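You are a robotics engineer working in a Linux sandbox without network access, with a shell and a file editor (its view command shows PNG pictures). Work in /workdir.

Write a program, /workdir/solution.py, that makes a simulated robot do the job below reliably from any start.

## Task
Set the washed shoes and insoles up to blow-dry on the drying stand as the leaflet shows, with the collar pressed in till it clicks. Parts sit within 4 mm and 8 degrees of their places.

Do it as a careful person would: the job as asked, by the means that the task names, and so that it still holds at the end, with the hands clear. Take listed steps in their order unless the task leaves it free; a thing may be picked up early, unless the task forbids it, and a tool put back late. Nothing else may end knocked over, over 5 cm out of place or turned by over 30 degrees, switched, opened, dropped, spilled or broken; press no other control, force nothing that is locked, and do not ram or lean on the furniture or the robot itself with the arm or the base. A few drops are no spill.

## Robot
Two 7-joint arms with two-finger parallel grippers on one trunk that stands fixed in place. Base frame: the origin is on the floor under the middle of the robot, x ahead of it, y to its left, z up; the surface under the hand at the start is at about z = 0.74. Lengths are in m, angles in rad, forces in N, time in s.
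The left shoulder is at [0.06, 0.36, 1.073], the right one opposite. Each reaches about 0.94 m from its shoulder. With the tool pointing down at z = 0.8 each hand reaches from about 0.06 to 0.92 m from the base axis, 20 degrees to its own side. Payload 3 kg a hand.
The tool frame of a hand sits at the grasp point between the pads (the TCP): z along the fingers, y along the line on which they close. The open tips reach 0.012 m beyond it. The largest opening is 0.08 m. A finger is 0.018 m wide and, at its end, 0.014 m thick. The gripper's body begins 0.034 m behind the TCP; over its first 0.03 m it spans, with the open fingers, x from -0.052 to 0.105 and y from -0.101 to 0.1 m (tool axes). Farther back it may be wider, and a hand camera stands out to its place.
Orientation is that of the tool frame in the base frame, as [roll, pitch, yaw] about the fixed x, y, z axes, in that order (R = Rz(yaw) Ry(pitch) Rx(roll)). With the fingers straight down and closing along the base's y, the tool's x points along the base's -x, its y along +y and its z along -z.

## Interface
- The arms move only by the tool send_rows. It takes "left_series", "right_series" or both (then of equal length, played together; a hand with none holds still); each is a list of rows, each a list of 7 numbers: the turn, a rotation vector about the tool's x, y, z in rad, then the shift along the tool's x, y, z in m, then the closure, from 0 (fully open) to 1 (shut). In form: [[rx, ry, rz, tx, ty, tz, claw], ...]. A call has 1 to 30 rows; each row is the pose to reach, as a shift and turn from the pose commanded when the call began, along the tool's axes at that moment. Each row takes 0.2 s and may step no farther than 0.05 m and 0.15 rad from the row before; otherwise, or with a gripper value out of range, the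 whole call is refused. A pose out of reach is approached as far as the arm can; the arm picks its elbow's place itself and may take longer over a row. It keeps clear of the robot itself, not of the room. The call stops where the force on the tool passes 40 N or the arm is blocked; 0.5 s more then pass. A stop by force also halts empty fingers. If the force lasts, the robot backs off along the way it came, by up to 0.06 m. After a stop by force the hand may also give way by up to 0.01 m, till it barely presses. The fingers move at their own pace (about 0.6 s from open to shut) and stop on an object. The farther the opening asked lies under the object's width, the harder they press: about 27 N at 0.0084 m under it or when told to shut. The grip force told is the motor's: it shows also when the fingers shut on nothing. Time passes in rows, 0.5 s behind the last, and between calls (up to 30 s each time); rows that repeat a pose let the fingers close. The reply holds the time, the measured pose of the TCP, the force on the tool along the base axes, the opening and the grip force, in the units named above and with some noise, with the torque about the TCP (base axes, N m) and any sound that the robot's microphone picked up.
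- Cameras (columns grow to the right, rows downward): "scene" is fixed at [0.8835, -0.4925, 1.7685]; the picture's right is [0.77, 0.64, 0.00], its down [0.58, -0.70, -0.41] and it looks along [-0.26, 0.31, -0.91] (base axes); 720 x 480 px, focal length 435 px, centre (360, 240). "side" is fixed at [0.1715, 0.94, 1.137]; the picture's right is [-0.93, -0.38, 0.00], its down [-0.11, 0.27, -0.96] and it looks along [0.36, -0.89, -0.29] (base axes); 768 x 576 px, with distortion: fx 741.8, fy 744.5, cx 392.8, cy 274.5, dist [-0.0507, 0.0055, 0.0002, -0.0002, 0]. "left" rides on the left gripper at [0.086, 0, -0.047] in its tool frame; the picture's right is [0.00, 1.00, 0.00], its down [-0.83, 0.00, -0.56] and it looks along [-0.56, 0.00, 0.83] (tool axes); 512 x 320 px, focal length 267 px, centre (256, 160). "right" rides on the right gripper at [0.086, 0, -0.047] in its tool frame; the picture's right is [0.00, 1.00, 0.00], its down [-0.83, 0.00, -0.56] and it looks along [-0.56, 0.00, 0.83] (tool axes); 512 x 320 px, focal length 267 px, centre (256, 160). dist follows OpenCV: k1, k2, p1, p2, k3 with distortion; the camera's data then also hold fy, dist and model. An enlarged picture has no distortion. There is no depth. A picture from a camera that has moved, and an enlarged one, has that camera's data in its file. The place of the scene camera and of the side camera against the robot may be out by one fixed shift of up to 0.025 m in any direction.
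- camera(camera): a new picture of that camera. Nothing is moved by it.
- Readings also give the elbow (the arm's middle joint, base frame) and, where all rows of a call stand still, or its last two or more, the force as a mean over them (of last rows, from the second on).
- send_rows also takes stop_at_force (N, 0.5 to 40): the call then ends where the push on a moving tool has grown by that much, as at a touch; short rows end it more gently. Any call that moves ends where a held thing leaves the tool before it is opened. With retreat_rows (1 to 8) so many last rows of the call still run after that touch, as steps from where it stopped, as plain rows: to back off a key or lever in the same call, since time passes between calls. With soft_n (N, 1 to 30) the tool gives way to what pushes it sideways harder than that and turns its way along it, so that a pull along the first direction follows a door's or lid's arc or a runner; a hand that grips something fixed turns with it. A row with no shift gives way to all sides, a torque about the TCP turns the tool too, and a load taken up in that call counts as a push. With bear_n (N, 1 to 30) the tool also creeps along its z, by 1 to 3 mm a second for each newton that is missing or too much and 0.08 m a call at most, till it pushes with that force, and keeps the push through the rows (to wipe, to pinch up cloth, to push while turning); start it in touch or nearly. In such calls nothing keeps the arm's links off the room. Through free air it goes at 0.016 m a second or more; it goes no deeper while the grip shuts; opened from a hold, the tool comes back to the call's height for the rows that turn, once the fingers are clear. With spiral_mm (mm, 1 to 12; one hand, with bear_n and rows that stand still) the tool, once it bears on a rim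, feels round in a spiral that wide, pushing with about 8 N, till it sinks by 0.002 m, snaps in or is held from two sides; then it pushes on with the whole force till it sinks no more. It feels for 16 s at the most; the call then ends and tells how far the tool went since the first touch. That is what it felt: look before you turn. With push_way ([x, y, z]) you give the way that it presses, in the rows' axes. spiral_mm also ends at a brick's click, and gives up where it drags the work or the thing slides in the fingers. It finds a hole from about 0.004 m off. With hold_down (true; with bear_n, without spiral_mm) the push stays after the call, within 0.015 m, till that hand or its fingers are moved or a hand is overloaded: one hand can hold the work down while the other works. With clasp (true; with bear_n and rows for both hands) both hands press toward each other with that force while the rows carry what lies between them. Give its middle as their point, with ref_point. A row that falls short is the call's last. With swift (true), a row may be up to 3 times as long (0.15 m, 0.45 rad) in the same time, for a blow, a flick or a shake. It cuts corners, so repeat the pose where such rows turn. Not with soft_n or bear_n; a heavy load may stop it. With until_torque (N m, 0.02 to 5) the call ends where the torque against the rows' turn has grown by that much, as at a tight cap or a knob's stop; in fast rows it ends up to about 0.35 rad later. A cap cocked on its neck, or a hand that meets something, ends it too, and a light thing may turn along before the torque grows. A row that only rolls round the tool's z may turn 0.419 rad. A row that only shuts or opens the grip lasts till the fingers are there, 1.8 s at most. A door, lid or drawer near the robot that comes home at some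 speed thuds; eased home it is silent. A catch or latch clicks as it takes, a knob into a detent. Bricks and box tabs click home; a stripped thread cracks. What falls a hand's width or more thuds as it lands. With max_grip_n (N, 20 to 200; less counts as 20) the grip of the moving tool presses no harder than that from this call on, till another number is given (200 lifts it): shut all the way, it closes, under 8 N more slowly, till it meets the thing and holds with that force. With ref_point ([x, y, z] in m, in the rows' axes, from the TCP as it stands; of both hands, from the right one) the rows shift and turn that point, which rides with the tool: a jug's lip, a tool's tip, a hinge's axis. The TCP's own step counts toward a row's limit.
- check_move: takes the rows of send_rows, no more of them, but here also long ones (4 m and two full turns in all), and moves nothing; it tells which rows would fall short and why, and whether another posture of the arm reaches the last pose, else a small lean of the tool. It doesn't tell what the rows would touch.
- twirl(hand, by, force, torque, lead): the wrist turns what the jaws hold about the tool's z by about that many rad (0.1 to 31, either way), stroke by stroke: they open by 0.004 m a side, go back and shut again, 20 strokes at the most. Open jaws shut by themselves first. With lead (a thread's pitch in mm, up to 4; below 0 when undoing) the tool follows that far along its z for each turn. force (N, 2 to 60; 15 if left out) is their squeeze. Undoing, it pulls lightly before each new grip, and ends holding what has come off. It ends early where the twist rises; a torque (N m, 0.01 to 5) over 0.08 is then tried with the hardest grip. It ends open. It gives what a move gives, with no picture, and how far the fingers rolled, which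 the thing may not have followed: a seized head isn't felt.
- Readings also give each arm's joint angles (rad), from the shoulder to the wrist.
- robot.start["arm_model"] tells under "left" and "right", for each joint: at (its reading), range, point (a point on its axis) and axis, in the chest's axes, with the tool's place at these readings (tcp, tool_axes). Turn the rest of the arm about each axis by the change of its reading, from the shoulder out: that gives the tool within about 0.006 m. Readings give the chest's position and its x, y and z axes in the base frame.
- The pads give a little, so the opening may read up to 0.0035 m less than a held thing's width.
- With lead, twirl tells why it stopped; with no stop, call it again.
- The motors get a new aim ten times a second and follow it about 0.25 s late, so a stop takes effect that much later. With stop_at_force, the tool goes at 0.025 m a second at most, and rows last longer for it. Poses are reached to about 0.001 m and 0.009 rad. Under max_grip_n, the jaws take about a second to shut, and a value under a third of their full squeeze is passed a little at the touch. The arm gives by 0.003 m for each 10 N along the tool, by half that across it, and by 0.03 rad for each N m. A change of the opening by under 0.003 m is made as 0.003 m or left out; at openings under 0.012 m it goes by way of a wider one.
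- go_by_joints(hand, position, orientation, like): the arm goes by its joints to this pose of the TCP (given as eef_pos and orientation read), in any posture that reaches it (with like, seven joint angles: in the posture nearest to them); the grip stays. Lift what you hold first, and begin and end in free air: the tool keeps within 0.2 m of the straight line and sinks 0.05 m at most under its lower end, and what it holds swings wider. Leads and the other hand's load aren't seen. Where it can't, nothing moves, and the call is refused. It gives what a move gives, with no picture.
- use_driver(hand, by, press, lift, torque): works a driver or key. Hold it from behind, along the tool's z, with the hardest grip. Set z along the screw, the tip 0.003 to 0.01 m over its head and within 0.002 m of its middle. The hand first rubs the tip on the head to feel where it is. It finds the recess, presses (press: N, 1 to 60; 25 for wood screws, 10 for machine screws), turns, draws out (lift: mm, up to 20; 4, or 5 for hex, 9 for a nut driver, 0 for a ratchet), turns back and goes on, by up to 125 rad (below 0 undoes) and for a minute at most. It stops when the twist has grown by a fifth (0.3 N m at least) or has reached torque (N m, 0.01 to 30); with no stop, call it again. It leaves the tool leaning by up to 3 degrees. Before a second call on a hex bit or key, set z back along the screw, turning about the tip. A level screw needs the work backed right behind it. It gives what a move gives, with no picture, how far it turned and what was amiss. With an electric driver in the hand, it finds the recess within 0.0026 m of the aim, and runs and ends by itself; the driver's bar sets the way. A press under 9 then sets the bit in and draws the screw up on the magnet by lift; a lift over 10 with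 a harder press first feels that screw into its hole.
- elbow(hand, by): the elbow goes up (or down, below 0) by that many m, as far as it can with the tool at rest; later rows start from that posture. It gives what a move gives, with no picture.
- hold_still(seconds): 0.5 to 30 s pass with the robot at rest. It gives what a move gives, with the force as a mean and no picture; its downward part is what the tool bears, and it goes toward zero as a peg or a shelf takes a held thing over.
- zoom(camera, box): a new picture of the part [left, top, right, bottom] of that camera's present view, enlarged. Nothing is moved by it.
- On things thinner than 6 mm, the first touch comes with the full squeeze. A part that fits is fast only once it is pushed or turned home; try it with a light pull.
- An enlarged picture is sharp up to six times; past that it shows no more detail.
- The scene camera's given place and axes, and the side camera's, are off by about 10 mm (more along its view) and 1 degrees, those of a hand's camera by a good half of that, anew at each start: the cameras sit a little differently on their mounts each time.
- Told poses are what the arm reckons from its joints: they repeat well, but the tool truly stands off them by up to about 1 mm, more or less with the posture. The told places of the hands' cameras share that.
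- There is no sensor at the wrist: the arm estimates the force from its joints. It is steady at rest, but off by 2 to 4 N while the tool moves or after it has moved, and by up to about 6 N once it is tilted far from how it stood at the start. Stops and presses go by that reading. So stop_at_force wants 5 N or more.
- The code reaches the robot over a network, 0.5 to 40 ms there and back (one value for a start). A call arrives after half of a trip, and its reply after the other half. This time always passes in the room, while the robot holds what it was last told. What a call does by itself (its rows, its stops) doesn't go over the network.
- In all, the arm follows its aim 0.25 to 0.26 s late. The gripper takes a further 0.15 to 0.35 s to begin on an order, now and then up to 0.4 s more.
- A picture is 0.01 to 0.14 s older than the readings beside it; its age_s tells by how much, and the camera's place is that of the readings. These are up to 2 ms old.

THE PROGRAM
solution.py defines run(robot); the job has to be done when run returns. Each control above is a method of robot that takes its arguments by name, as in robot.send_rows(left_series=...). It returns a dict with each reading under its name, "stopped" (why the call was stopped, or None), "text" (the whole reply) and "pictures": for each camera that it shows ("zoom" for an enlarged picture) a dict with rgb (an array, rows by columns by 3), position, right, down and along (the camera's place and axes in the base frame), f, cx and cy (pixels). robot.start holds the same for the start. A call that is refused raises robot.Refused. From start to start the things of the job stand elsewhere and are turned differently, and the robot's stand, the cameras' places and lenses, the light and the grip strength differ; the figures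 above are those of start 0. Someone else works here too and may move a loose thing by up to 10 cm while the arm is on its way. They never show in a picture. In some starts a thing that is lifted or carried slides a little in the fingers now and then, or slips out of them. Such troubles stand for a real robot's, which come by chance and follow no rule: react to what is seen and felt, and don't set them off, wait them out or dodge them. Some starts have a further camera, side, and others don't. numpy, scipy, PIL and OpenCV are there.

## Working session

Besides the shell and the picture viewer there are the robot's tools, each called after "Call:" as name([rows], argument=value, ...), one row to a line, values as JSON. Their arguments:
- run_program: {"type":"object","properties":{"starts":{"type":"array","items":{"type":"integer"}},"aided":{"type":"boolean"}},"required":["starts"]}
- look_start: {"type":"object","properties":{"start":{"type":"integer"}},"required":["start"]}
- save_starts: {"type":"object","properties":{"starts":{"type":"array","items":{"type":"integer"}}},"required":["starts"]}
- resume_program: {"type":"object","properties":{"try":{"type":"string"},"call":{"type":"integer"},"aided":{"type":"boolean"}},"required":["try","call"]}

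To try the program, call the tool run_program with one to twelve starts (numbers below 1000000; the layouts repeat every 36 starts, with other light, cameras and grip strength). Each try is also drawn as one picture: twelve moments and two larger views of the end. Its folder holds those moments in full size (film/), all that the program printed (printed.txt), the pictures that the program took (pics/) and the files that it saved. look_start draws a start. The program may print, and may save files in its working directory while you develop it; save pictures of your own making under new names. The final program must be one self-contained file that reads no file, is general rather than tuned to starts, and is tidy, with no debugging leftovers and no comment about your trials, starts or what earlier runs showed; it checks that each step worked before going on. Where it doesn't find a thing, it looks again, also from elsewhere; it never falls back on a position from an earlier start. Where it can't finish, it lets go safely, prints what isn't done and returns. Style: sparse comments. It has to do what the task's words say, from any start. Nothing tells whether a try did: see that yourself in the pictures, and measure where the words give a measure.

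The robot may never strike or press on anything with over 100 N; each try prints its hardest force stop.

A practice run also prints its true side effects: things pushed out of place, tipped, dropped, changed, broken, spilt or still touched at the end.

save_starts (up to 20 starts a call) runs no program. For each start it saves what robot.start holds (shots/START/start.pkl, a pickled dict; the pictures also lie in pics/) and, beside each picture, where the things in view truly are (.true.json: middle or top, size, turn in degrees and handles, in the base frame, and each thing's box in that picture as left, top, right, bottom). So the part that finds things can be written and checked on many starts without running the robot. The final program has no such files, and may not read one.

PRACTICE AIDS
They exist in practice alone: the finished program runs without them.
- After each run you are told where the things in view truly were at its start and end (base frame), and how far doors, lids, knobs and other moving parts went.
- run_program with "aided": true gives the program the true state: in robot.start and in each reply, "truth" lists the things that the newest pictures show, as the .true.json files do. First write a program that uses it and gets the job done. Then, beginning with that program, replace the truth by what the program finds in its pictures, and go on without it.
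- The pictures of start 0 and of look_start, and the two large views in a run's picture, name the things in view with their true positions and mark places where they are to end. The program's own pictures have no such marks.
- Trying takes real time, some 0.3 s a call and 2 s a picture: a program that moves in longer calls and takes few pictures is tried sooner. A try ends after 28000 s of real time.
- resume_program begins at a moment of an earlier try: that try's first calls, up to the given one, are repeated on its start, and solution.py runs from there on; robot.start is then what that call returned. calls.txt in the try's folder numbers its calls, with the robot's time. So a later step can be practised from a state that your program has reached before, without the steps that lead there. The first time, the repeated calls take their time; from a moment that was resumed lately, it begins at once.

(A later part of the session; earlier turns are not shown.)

```bash
cd /workdir && cat tmp/m.py; awk '$2>380' runs/088_start323/calls.txt | awk '{printf "%s:%s:%s ", $1,int($2),substr($4,1,4)} END{print ""}' | fold -w 220 | head -60; ls runs/088_start323/pics | grep png | tr '\n' ' ' | fold -w 220
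```

```text
import sys,glob,cv2,numpy as np,os
run=sys.argv[1]; a,b=int(sys.argv[2]),int(sys.argv[3]); step=int(sys.argv[4]) if len(sys.argv)>4 else 1
fs=[f for f in sorted(glob.glob(f'/workdir/runs/{run}/pics/*.png'),key=lambda f:int(os.path.basename(f).split('_')[0])) if a<=int(os.path.basename(f).split('_')[0])<=b][::step][:20]
ims=[]
for f in fs:
    im=cv2.convertScaleAbs(cv2.resize(cv2.imread(f),(384,240)),alpha=1.3); cv2.putText(im,os.path.basename(f)[:-4],(5,20),0,0.6,(0,0,255),2); ims.append(im)
while len(ims)%4: ims.append(0*ims[0])
cv2.imwrite('/workdir/tmp/h1.png',np.vstack([np.hstack(ims[k:k+4]) for k in range(0,len(ims),4)]))
266:380:send 267:381:send 268:382:send 269:383:send 270:383:came 271:383:zoom 272:385:send 273:386:send 274:387:send 275:388:send 276:391:send 277:393:send 278:395:send 279:397:send 280:399:send 281:399:came 282:400:zoom
 283:403:send 284:406:send 285:407:go_b 286:408:send 287:408:zoom 288:409:send 289:409:zoom 290:410:send 291:411:send 292:412:send 293:413:send 294:416:send 295:418:send 296:418:zoom 297:419:send 298:422:send 299:425:sen
d 300:426:go_b 301:428:send 302:428:came 303:428:zoom 304:431:send 305:432:send 306:433:send 307:433:send 308:434:came 309:434:zoom 310:435:send 311:436:send 312:437:send 313:438:send 314:441:send 315:443:send 316:445:se
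nd 317:447:send 318:449:send 319:449:came 320:449:zoom 321:452:send 322:455:send 323:457:send 324:457:zoom 325:459:send 326:459:zoom 327:460:send 328:461:send 329:462:send 330:463:send 331:465:send 332:467:send 333:467:z
oom 334:469:send 335:471:send 336:474:send 337:476:send 338:477:send 339:477:came 340:478:zoom 341:480:send 342:481:send 343:482:send 344:483:send 345:483:came 346:483:zoom 347:485:send 348:486:send 349:487:send 350:488:
send 351:490:send 352:490:zoom 353:493:send 354:493:send 355:493:came 356:494:zoom 357:498:send 358:500:go_b 359:502:send 360:504:go_b 361:504:zoom 362:511:send 363:512:send 364:513:send 365:513:zoom 366:514:zoom 367:521
:send 368:538:send 369:539:send 370:539:zoom 371:539:zoom 372:546:send 373:548:send 374:550:send 375:552:send 376:555:send 377:558:send 378:560:send 379:563:send 380:565:go_b 381:566:send 382:566:came 383:568:send 384:56
9:send 385:569:came 386:572:send 387:574:go_b 388:575:send 389:575:came 390:582:send 391:584:send 392:586:go_b 393:587:send 394:590:send 395:592:send 396:595:send 397:595:came 398:596:came 399:599:send 400:600:go_b 401:6
02:send 402:602:zoom 403:604:send 404:605:send 405:606:send 406:607:send 407:607:came 408:607:came 409:608:zoom 410:609:send 411:610:send 412:611:send 413:612:send 414:614:send 415:614:came 416:615:zoom 417:617:send 418:
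618:send 419:618:came 420:618:came 421:619:zoom 422:620:send 423:621:send 424:622:send 425:622:came 426:623:zoom 427:625:send 428:634:send 429:636:send 430:638:send 431:641:send 432:641:came 433:641:zoom 434:641:zoom 435
:645:send 436:646:send 437:648:go_b 438:652:send 439:654:send 440:656:go_b 441:657:send 442:657:came 443:659:send 444:661:send 445:661:came 446:663:send 447:665:go_b 448:666:send 449:666:came 450:681:send 451:683:send 45
2:684:go_b 453:684:came 454:687:send 455:688:go_b 456:690:send 457:690:came 458:692:send 459:694:send 460:695:go_b 461:695:came 462:708:send 463:710:send 464:712:go_b 465:714:send 466:714:came 467:716:send 468:718:send 4
69:719:go_b 470:719:came 471:722:send 472:723:send 473:723:came 474:733:send 475:736:send 476:737:send 477:739:go_b 478:739:came 479:741:send 480:742:send 481:743:came 482:745:send 483:747:go_b 484:748:send 485:748:came 
486:762:send 487:764:send 488:765:go_b 489:765:came 490:768:send 491:770:go_b 492:771:send 493:771:came 494:774:send 495:775:send 496:776:go_b 497:776:came 498:788:send 499:791:send 500:792:go_b 501:794:send 502:794:came
 503:797:send 504:798:send 505:798:came 506:801:send 507:802:send 508:802:came 509:810:send 510:813:send 511:813:came 512:816:send 513:817:send 514:817:came 515:819:send 516:821:go_b 517:822:send 518:822:came 519:835:sen
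d 520:837:send 521:839:go_b 522:839:came 523:841:send 524:843:go_b 525:844:send 526:844:came 527:847:send 528:848:go_b 529:849:send 530:849:came 531:861:send 532:863:send 533:865:go_b 534:867:send 535:867:came 536:870:se
nd 537:872:send 538:872:came 539:875:send 540:876:send 541:876:came 542:884:send 543:887:send 544:888:send 545:888:came 546:890:send 547:892:send 548:892:came 549:894:send 550:896:go_b 551:897:send 552:897:came 553:910:s
end 554:913:send 555:914:go_b 556:914:came 557:917:send 558:918:go_b 559:919:send 560:919:came 561:922:send 562:923:send 563:925:go_b 564:925:came 565:938:send 566:941:send 567:942:go_b 568:944:send 569:944:came 570:947:
send 571:948:send 572:948:came 573:951:send 574:952:send 575:952:came 576:961:send 577:963:send 578:963:came 579:966:send 580:967:send 581:967:came 582:970:send 583:971:go_b 584:973:send 585:973:came 586:986:send 587:989
:send 588:990:go_b 589:990:came 590:993:send 591:994:go_b 592:995:send 593:995:came 594:998:send 595:999:go_b 596:1001:send 597:1001:came 598:1013:send 599:1016:send 600:1017:go_b 601:1019:send 602:1019:came 603:1022:sen
d 604:1023:send 605:1023:came 606:1026:send 607:1027:send 608:1027:came 609:1036:send 610:1039:send 611:1039:send 612:1039:came 613:1042:send 614:1043:send 615:1043:came 616:1046:send 617:1047:go_b 618:1049:send 619:1049
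:came 620:1062:send 621:1065:send 622:1066:go_b 623:1066:came 624:1069:send 625:1070:go_b 626:1072:send 627:1072:came 628:1074:send 629:1076:send 630:1077:go_b 631:1077:came 632:1090:send 633:1092:send 634:1094:go_b 635:
1096:send 636:1096:came 637:1098:send 638:1100:send 639:1100:came 640:1102:send 641:1103:send 642:1103:came 643:1112:send 644:1114:send 645:1114:came 646:1117:send 647:1118:send 648:1118:came 649:1121:send 650:1122:go_b 
651:1124:send 652:1124:came 653:1136:send 654:1139:send 655:1140:go_b 656:1140:came 657:1143:send 658:1144:go_b 659:1145:send 660:1145:came 661:1148:send 662:1149:send 663:1151:go_b 664:1151:came 665:1163:send 666:1166:s
end 667:1167:go_b 668:1169:send 669:1169:came 670:1172:send 671:1173:send 672:1173:came 673:1176:send 674:1177:send 675:1177:came 676:1185:send 677:1188:send 678:1188:send 679:1188:came 680:1191:send 681:1192:send 682:11
92:came 683:1195:send 684:1196:go_b 685:1198:send 686:1198:came 687:1210:send 688:1212:send 689:1213:go_b 690:1213:came 691:1216:send 692:1217:go_b 693:1219:send 694:1219:came 695:1221:send 696:1223:go_b 697:1224:send 69
8:1224:came 699:1236:send 700:1238:send 701:1240:go_b 702:1242:send 703:1242:came 704:1244:send 705:1245:send 706:1245:came 707:1248:send 708:1249:send 709:1249:came 710:1257:send 711:1259:send 712:1260:send 713:1260:cam
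e 714:1263:send 715:1264:send 716:1264:came 717:1267:send 718:1268:go_b 719:1270:send 720:1270:came 721:1282:send 722:1284:send 723:1286:go_b 724:1286:came 725:1288:send 726:1290:go_b 727:1291:send 728:1291:came 729:1294
:send 730:1295:send 731:1296:go_b 732:1296:came 733:1309:send 734:1311:send 735:1313:go_b 736:1315:send 737:1315:came 738:1317:send 739:1318:send 740:1319:came 741:1321:send 742:1323:send 743:1323:came 744:1330:send 745:
1333:send 746:1334:send 747:1334:came 748:1336:send 749:1337:send 750:1337:came 751:1340:send 752:1342:go_b 753:1343:send 754:1343:came 755:1355:send 756:1358:send 757:1359:go_b 758:1359:came 759:1362:send 760:1363:go_b 
761:1364:send 762:1365:came 763:1367:send 764:1369:send 765:1370:go_b 766:1370:came 767:1381:send 768:1383:send 769:1385:go_b 770:1387:send 771:1387:came 772:1389:send 773:1391:send 774:1391:came 775:1393:send 776:1394:s
end 777:1394:came 778:1403:send 779:1405:send 780:1405:came 781:1408:send 782:1409:send 783:1409:came 784:1412:send 785:1413:go_b 786:1414:send 787:1414:came 788:1426:send 789:1429:send 790:1430:go_b 791:1430:came 792:14
33:send 793:1434:go_b 794:1435:send 795:1435:came 796:1438:send 797:1440:send 798:1441:go_b 799:1441:came 800:1453:send 801:1456:send 802:1457:go_b 803:1459:send 804:1459:came 805:1462:send 806:1463:send 807:1463:came 80
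8:1466:send 809:1467:send 810:1469:go_b 811:1469:came 812:1477:send 813:1479:send 814:1481:go_b 815:1482:send 816:1482:came 817:1485:send 818:1486:send 819:1486:came 820:1488:send 821:1490:go_b 822:1491:send 823:1491:cam
e 824:1504:send 825:1506:send 826:1508:go_b 827:1508:came 828:1510:send 829:1511:go_b 830:1513:send 831:1513:came 832:1516:send 833:1517:go_b 834:1518:send 835:1518:came 836:1529:send 837:1532:send 838:1533:go_b 839:1535
:send 840:1535:came 841:1538:send 842:1539:send 843:1539:came 844:1542:send 845:1543:send 846:1545:go_b 847:1545:came 848:1552:send 849:1555:send 850:1556:go_b 851:1558:send 852:1558:came 853:1560:send 854:1561:send 855:
1561:came 856:1564:send 857:1566:go_b 858:1567:send 859:1567:came 860:1579:send 861:1581:send 862:1582:go_b 863:1583:came 864:1585:send 865:1586:go_b 866:1588:send 867:1588:came 868:1590:send 869:1592:send 870:1593:go_b 
871:1593:came 872:1604:send 873:1607:send 874:1608:go_b 875:1610:send 876:1610:came 877:1613:send 878:1614:send 879:1614:came 880:1617:send 881:1618:send 882:1620:go_b 883:1620:came 884:1627:send 885:1630:send 886:1631:g
o_b 887:1633:send 888:1633:came 889:1635:send 890:1636:send 891:1636:came 892:1639:send 893:1641:go_b 894:1642:send 895:1642:came 896:1654:send 897:1657:send 898:1658:send 899:1659:go_b 900:1659:came 901:1662:send 902:16
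63:go_b 903:1665:send 904:1665:came 905:1667:send 906:1669:go_b 907:1670:send 908:1670:came 909:1681:send 910:1684:send 911:1685:go_b 912:1687:send 913:1687:came 914:1690:send 915:1691:send 916:1691:came 917:1693:send 91
8:1695:send 919:1696:go_b 920:1696:came 921:1705:send 922:1707:send 923:1708:go_b 924:1710:send 925:1710:came 926:1712:send 927:1714:send 928:1714:came 929:1716:send 930:1718:go_b 931:1719:send 932:1719:came 933:1732:sen
d 934:1734:send 935:1735:send 936:1737:go_b 937:1737:came 938:1739:send 939:1741:go_b 940:1742:send 941:1742:came 942:1745:send 943:1746:go_b 944:1747:send 945:1747:came 946:1759:send 947:1762:send 948:1763:go_b 949:1765
:send 950:1765:came 951:1768:send 952:1769:send 953:1769:came 954:1771:send 955:1773:send 956:1774:go_b 957:1774:came 958:1783:send 959:1786:send 960:1787:go_b 961:1788:send 962:1788:came 963:1791:send 964:1792:send 965:
1792:came 966:1795:send 967:1796:go_b 968:1798:send 969:1798:came 970:1810:send 971:1813:send 972:1814:send 973:1815:go_b 974:1815:came 975:1818:send 976:1819:go_b 977:1821:send 978:1821:came 979:1823:send 980:1825:send 
981:1826:go_b 982:1826:came 983:1838:send 984:1841:send 985:1843:go_b 986:1845:send 987:1845:came 988:1847:send 989:1848:send 990:1848:came 991:1851:send 992:1853:send 993:1854:go_b 994:1854:came 995:1862:send 996:1865:s
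end 997:1866:go_b 998:1867:send 999:1867:came 1000:1870:send 1001:1871:send 1002:1871:came 1003:1874:send 1004:1875:go_b 1005:1877:send 1006:1877:came 1007:1889:send 1008:1892:send 1009:1894:send 1010:1895:send 
000_left.png 000_right.png 000_scene.png 000_side.png 012_left.png 015_left.png 018_left.png 023_left.png 029_right.png 033_right.png 038_right.png 041_right.png 047_right.png 051_right.png 056_right.png 064_left.png 069
_left.png 073_left.png 078_left.png 080_left.png 089_left.png 093_left.png 094_left.png 1000_right.png 1004_right.png 1008_right.png 100_left.png 1013_right.png 1016_right.png 101_left.png 1020_right.png 1025_right.png 1
028_right.png 1033_right.png 1038_right.png 1042_right.png 1046_right.png 1051_right.png 1054_right.png 1058_right.png 1063_right.png 1066_right.png 1070_right.png 110_left.png 111_left.png 117_left.png 119_left.png 127_
left.png 135_left.png 136_left.png 141_left.png 142_left.png 151_left.png 152_left.png 157_left.png 159_left.png 167_left.png 171_left.png 172_left.png 178_zoom.png 183_left.png 184_left.png 185_zoom.png 195_left.png 196
_left.png 197_zoom.png 203_left.png 205_left.png 213_left.png 217_left.png 218_left.png 225_zoom.png 230_left.png 231_left.png 232_zoom.png 242_left.png 243_left.png 244_zoom.png 251_zoom.png 253_zoom.png 260_zoom.png 26
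4_right.png 265_zoom.png 271_right.png 272_zoom.png 283_right.png 284_zoom.png 287_zoom.png 289_zoom.png 296_zoom.png 299_right.png 300_zoom.png 306_right.png 307_zoom.png 317_right.png 318_zoom.png 324_zoom.png 326_zoom
.png 333_zoom.png 340_right.png 341_zoom.png 346_right.png 347_zoom.png 358_right.png 359_zoom.png 363_zoom.png 365_zoom.png 372_zoom.png 379_right.png 380_zoom.png 385_right.png 386_zoom.png 392_zoom.png 395_right.png 3
96_zoom.png 402_zoom.png 406_zoom.png 407_zoom.png 412_zoom.png 413_zoom.png 424_left.png 428_left.png 432_left.png 440_right.png 441_right.png 446_zoom.png 451_right.png 452_right.png 453_zoom.png 459_right.png 460_zoom
.png 463_right.png 464_right.png 465_zoom.png 469_right.png 470_zoom.png 477_right.png 478_zoom.png 479_zoom.png 487_right.png 490_right.png 494_right.png 499_right.png 503_right.png 507_right.png 512_right.png 517_right
.png 520_right.png 525_right.png 528_right.png 532_right.png 537_right.png 541_right.png 545_right.png 550_right.png 553_right.png 557_right.png 560_right.png 563_right.png 567_right.png 571_right.png 575_right.png 580_r
ight.png 585_right.png 588_right.png 591_right.png 595_right.png 599_right.png 603_right.png 607_right.png 611_right.png 615_right.png 621_right.png 624_right.png 627_right.png 630_right.png 633_right.png 637_right.png 6
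41_right.png 646_right.png 650_right.png 655_right.png 658_right.png 661_right.png 665_right.png 668_right.png 673_right.png 677_right.png 681_right.png 685_right.png 690_right.png 693_right.png 697_right.png 700_right.p
ng 703_right.png 707_right.png 711_right.png 715_right.png 719_right.png 725_right.png 728_right.png 731_right.png 735_right.png 738_right.png 742_right.png 746_right.png 750_right.png 754_right.png 760_right.png 763_rig
ht.png 766_right.png 770_right.png 773_right.png 777_right.png 781_right.png 785_right.png 789_right.png 795_right.png 798_right.png 801_right.png 805_right.png 808_right.png 812_right.png 816_right.png 820_right.png 824
_right.png 830_right.png 833_right.png 836_right.png 839_right.png 842_right.png 846_right.png 850_right.png 854_right.png 858_right.png 864_right.png 867_right.png 871_right.png 876_right.png 879_right.png 883_right.png
 887_right.png 891_right.png 895_right.png 901_right.png 904_right.png 908_right.png 913_right.png 916_right.png 920_right.png 924_right.png 928_right.png 932_right.png 937_right.png 941_right.png 945_right.png 950_right
.png 953_right.png 957_right.png 962_right.png 966_right.png 970_right.png 975_right.png 978_right.png 982_right.png 988_right.png 991_right.png 995_right.png 
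```

```bash
cd /workdir && python3 tmp/m.py 088_start323 340 440 1 && cp tmp/h1.png tmp/h2.png && python3 tmp/m.py 088_start323 441 520 1
```

```text
(no output)
```

View /workdir/tmp/h2.png

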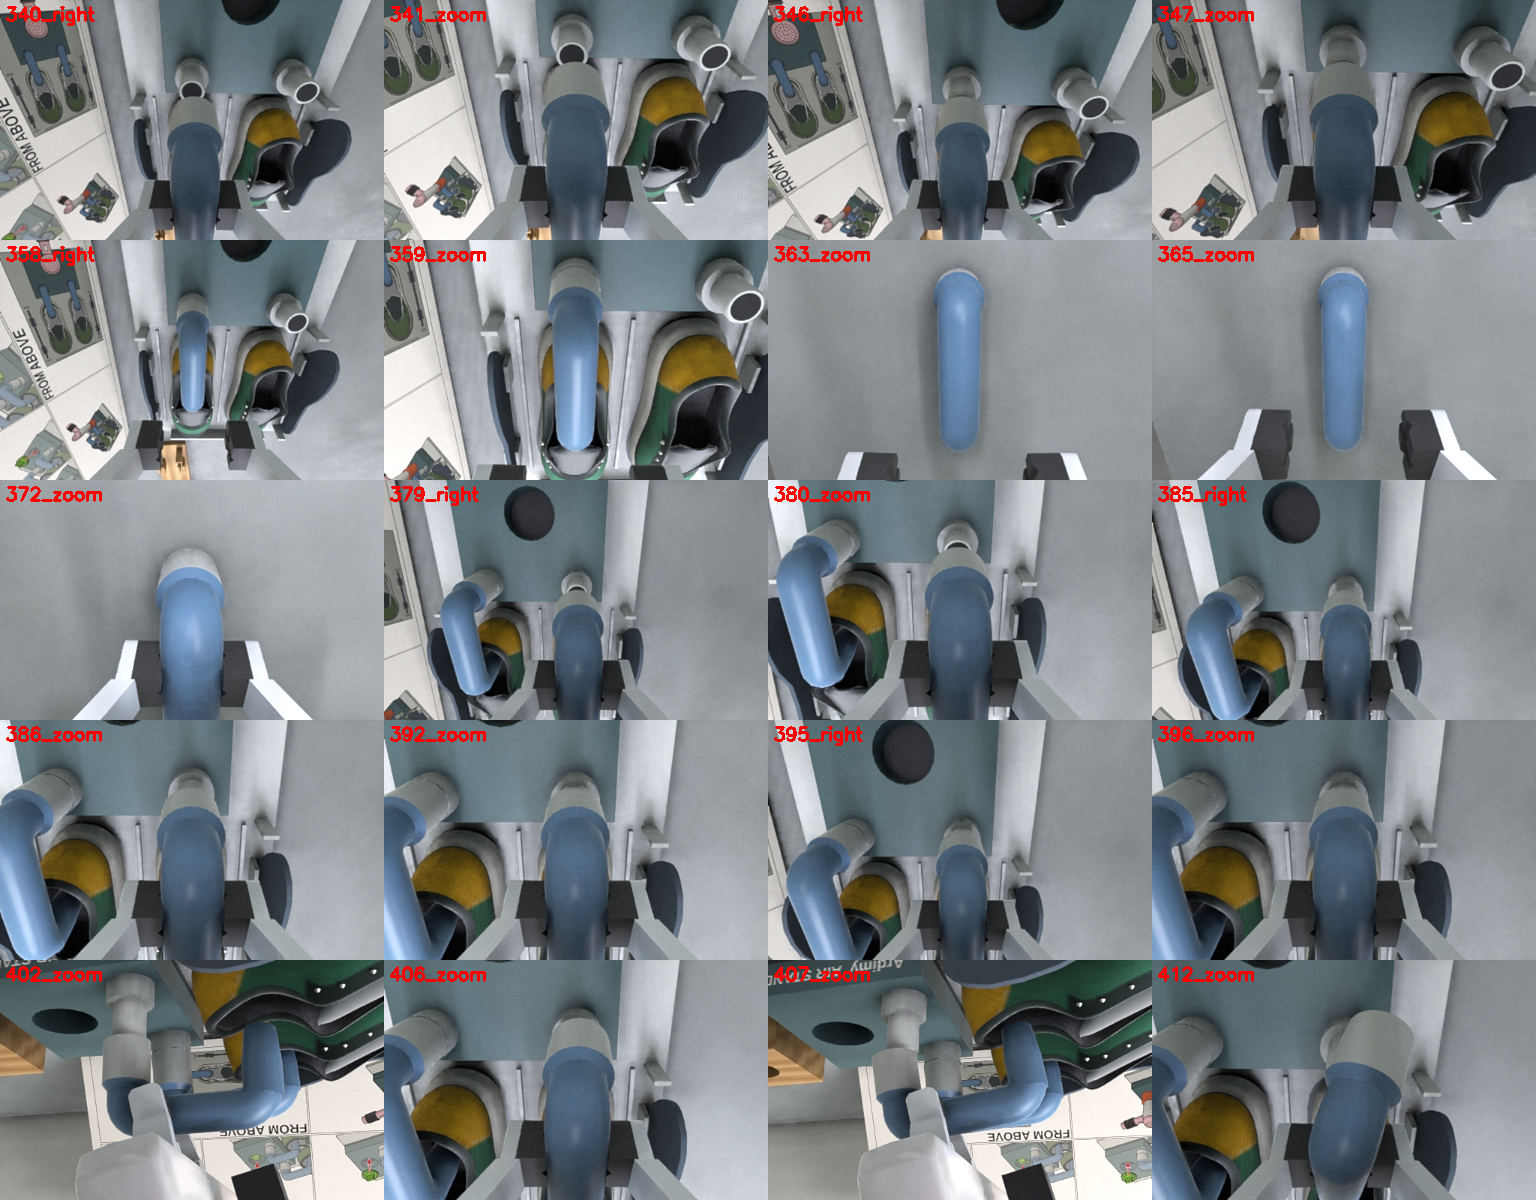

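View /workdir/tmp/h1.png

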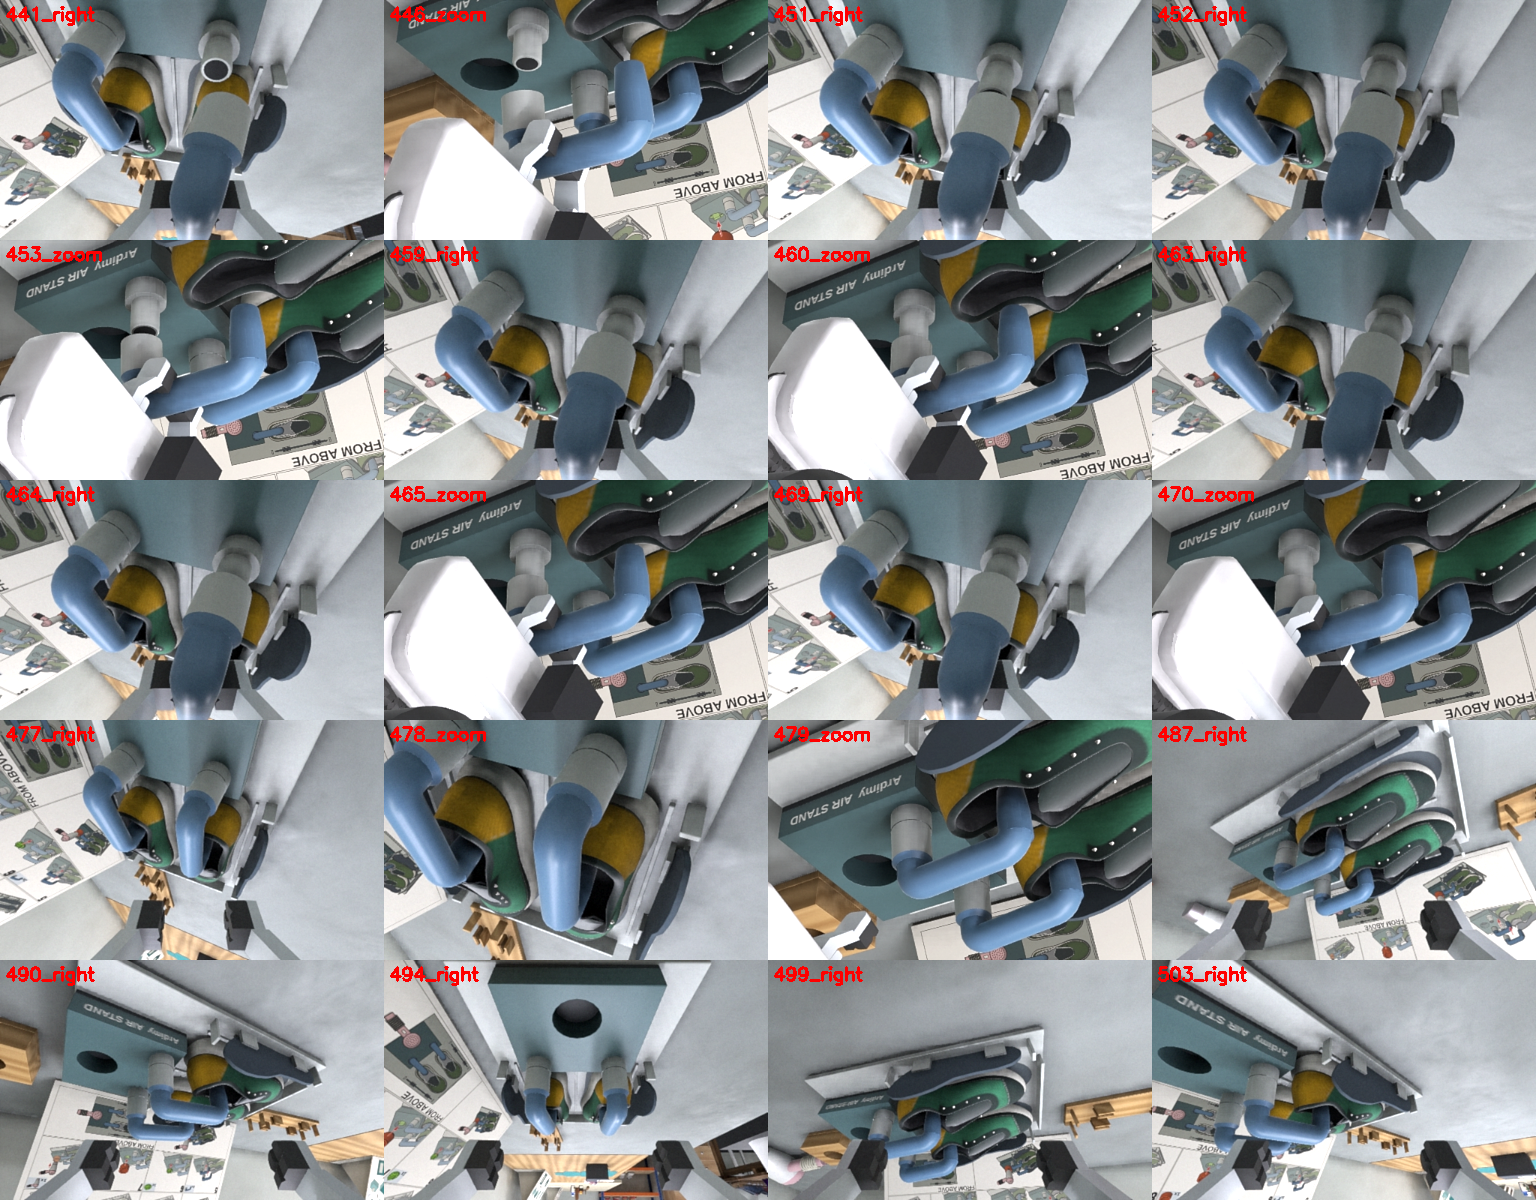

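```bash
cd /workdir && python3 - <<'E'
import cv2,numpy as np
fs=['402_zoom','407_zoom','413_zoom','412_zoom','424_left','428_left']
ims=[]
for f in fs:
    im=cv2.imread(f'runs/088_start323/pics/{f}.png'); print(im.shape)
    im=cv2.resize(im,(768,480)); cv2.putText(im,f,(5,20),0,0.6,(0,0,255),2); ims.append(im)
cv2.imwrite('tmp/h1.png',np.vstack([np.hstack(ims[k:k+2]) for k in (0,2,4)]))
E
cat src/d_things.py | sed -n 60,171p
```

```text
(320, 512, 3)
(320, 512, 3)
(320, 512, 3)
(320, 512, 3)
(320, 512, 3)
(320, 512, 3)


class Thing:
    def __init__(self, kind, T):
        self.kind, self.mesh, self.T = kind, kind.mesh, T

    @property
    def middle(self):
        return apply(self.T, self.mesh.centre)

    @property
    def level(self):
        """The upright frame at the thing's origin that heads the way its x does."""
        return shift(*self.T[:3, 3]) @ turn(z=heading_of(self.T))

    @property
    def on_edge(self):
        return self.kind is INSOLE and self.T[2, 2] > 0.95

    @property
    def spread(self):
        """How it may be off where it rests."""
        if self.on_edge:
            return np.array([30, 30, 0, 0.15, 0, 0.5])
        if self.kind is DRYER or max(dot(self.T[2, :3], rest[2, :3]) for rest in self.kind.rests) < 0.9999:
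            return LOOSE
        return SLIDING * (1, 1, 1, 1, 1, not self.kind.round)


def span(limit, step):
    return np.arange(-limit, limit + 1, step)


STAND = Kind('stand', 1, stand_mesh(), 't', 0.9)
LEAFLET = Kind('leaflet', 1, leaflet_mesh(), 'c', 0.65, trust=0.02)
RACK = Kind('insole rack', 1, rack_mesh(), 'd', 0.65, spins=2)
HOLDER = Kind('dryer holder', 1, holder_mesh(), 'd', 0.8, spins=4)
SHOE = Kind('shoe', 2, shoe_mesh(), 'g', 0.8,
            grasps((14, 0, 40), 51.5, 10, span(30, 15), span(10, 10), per=(15, 6))
            + around((-35, 0, 16), 66) + around((-50, 0, 18), 36, turn(x=90)), trust=0.2)
INSOLE = Kind('insole', 2, insole_mesh(), 'n', 0.7,
              [g for x, z in ((30, 48), (10, 39), (-15, 34), (-35, 33))
               for rise in (0, 10) for g in grasps((x, 0, z + rise), 4, 8, span(30, 15), cost=(x / 20) ** 2 + rise)]
              + [g for x in (-45, -30) for g in around((x, 0, 20.6), 41.2, turn(x=90), (6, 11.3), (0, 180))]
              + around((-15, 0, 20), 4, backs=(12,), pitches=range(45, 316, 15)) + around((62, 0, 42), 4),
              rests=(shift(z=1.95) @ turn(x=90), shift(z=1.95) @ turn(x=-90)))
JOINER = Kind('joiner', 2, joiner_mesh(), 'k', 0.95,
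              grasps((0, 0, 53), 20, 9, span(45, 5), per=(10, 10))
              + [g for z, width in ((53, 20), (31, 29), (9, 20))
                 for g in around((0, 0, z), width, backs=(0, 6), pitches=range(30, 181, 15))]
              + around((0, 0, 31), 62, turn(x=90), (0, 4), (0,), cost=10), spins=24)
SPOUT = Kind('spout', 2, spout_mesh(), 'b', 0.85,
             grasps((17, 0, 47), 22, 9, span(45, 15), span(40, 10), per=(10, 10))
             + around((37.5, 0, 20), 28, backs=(6,), pitches=span(45, 15), yaws=(-30, 0, 30))
             + around((37.5, 0, 12), 28, turn(z=90), (0, 6)) + around((-40.6, 0, 18), 22, turn(z=90), (0, 6))
             + around((-20, 0, 46), 22, turn(x=90), (0, 6)) + around((-20, 0, 46), 22))
CARTRIDGE = Kind('cartridge', 1, cartridge_mesh(), 'l', 0.95,
                 grasps((0, 0, 22), 5.8, 8, span(20, 10), per=(10, 10))
                 + around((0, 0, 22), 5.8, pitches=span(45, 15))
                 + around((0, 0, 22), 19.6, pitches=span(45, 15), yaws=(90,))
                 + [g for back, pitches in ((10.3, (0,)), (12.8, (-15, 15)), (15.3, (-30, 30)))
                    for g in around((0, 0, 3), 44.2, backs=(back,), pitches=pitches, yaws=range(0, 180, 20))]
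                 + around((0, 0, 3), 44.2, backs=(0, 8), pitches=range(60, 301, 20), yaws=range(0, 180, 20)), spins=2)
COLLAR = Kind('collar', 1, collar_mesh(), 'o', 0.95,
              grasps((0, 0, 30), 56, 9, span(45, 15), per=(10, 10))
              + around((0, 0, 24), 56, backs=(0, 8), pitches=range(45, 181, 15)), spins=24)
DRYER = Kind('dryer', 1, dryer_mesh(), 'p', 0.9,
             grasps((0, 0, 112), 56.4, 10, span(45, 15), span(30, 15), yaws=(-20, 0, 20), per=(15, 8))
             + [g for side in (-1, 1) for rise in (0, -15, -30, -45) for yaw in span(20, 10)
                for g in grasps((0, 0, 65), 51.5, 9, (side * (90 - rise),), frame=turn(z=90 + yaw), per=(90, 90),
                                cost=(yaw / 12) ** 2 + (rise / 20) ** 2)]
             + [g for z, width in ((65, 51.5), (112, 56.4)) for side in (-90, 90) for g in around(
                 (0, 0, z), width, turn(z=90), (7,), side + span(45, 15), span(27, 9))]
             + [g for roll in (-110, -90, -70, 70, 90, 110)
                for g in around((75, 0, 97), 34.5, turn(x=roll, y=-3.75), (0, 6), span(45, 15), cost=12)]
             + around((0, 0, 15), 40, backs=(0, 6), pitches=range(60, 181, 20), yaws=range(0, 360, 30), cost=20),
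             rests=(shift(z=19.5) @ turn(84.9, 6.1), shift(z=19.5) @ turn(-84.9, 6.1)))
CARTRIDGE.alike = [turn(z=yaw) for yaw in range(0, 180, 30)]
DRYER.alike = [turn(z=yaw) for yaw in (0, -6, 6, -12, 12, -20, 20, -30, 30, -42, 42)]
SPOUT.alike = [shift(37.5) @ turn(z=yaw) @ shift(-37.5) for yaw in (0, -10, 10)]
SPOUT.reversals = [shift(-3.1) @ turn(z=180)]
LEAFLET.alike = [shift(x, y) for x in span(20, 20) for y in span(16, 16)]
RACK.alike = [shift(y=y) @ turn(z=yaw) for y in (-4, 0, 4) for yaw in (-3, 0, 3)]
KINDS = (LEAFLET, STAND, HOLDER, RACK, SHOE, INSOLE, SPOUT, CARTRIDGE, COLLAR, DRYER, JOINER)


class Seat:
    """A place for a kind of thing on a base.

    depth is how far the thing sinks in, push how hard it is pressed home and sag how it settles when let go.
    """

    def __init__(self, kind, x, y, z, depth=0, push=0, leeway=(3.4, 7), sag=np.eye(4)):
        self.kind, self.local, self.depth, self.push, self.sag = kind, shift(x, y, z), depth, push, sag
        self.leeway = np.array(leeway)


DROOP = shift(37.5, 0, -8.6) @ turn(y=-4) @ shift(-37.5, 0, 8.6)
LIST = shift(20) @ turn(y=1.8) @ shift(-20)
STEPS = [[Seat(SHOE, -60, y, 12, leeway=(2.3, 2.5)) for y in (-44, 44)],
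         [Seat(INSOLE, -60.3, y, 12, 20, leeway=(2.2, 10)) for y in (-102.4, 102.4)],
         [Seat(JOINER, 68, y, 18, 24, 10) for y in (-44, 44)],
         [Seat(SPOUT, 30.5, y, 56, 24, 10, (2.2, 1.6), DROOP) for y in (-44, 44)],
         [Seat(CARTRIDGE, 132, 0, 18, 24, 6, (3, 5))],
         [Seat(COLLAR, 132, 0, 34, 8, 25)],
         [Seat(DRYER, 132, 0, 46, 28, 8, (3.2, 3), LIST)]]
SEATS = [seat for seats in STEPS for seat in seats]
COVERS = dict(zip(STEPS[2] + STEPS[4], STEPS[3] + STEPS[5]))
IN_HOLDER = Seat(DRYER, 0, 0, 7, 29, sag=LIST)
IN_COLLAR = Seat(DRYER, 132, 0, 46, 28, sag=LIST)
IN_RACK = [Seat(INSOLE, -3, y, 10, 20) for y in (-20, 20)]
SPINS = np.array([turn(z=yaw) for yaw in range(0, 360, 15)])
```

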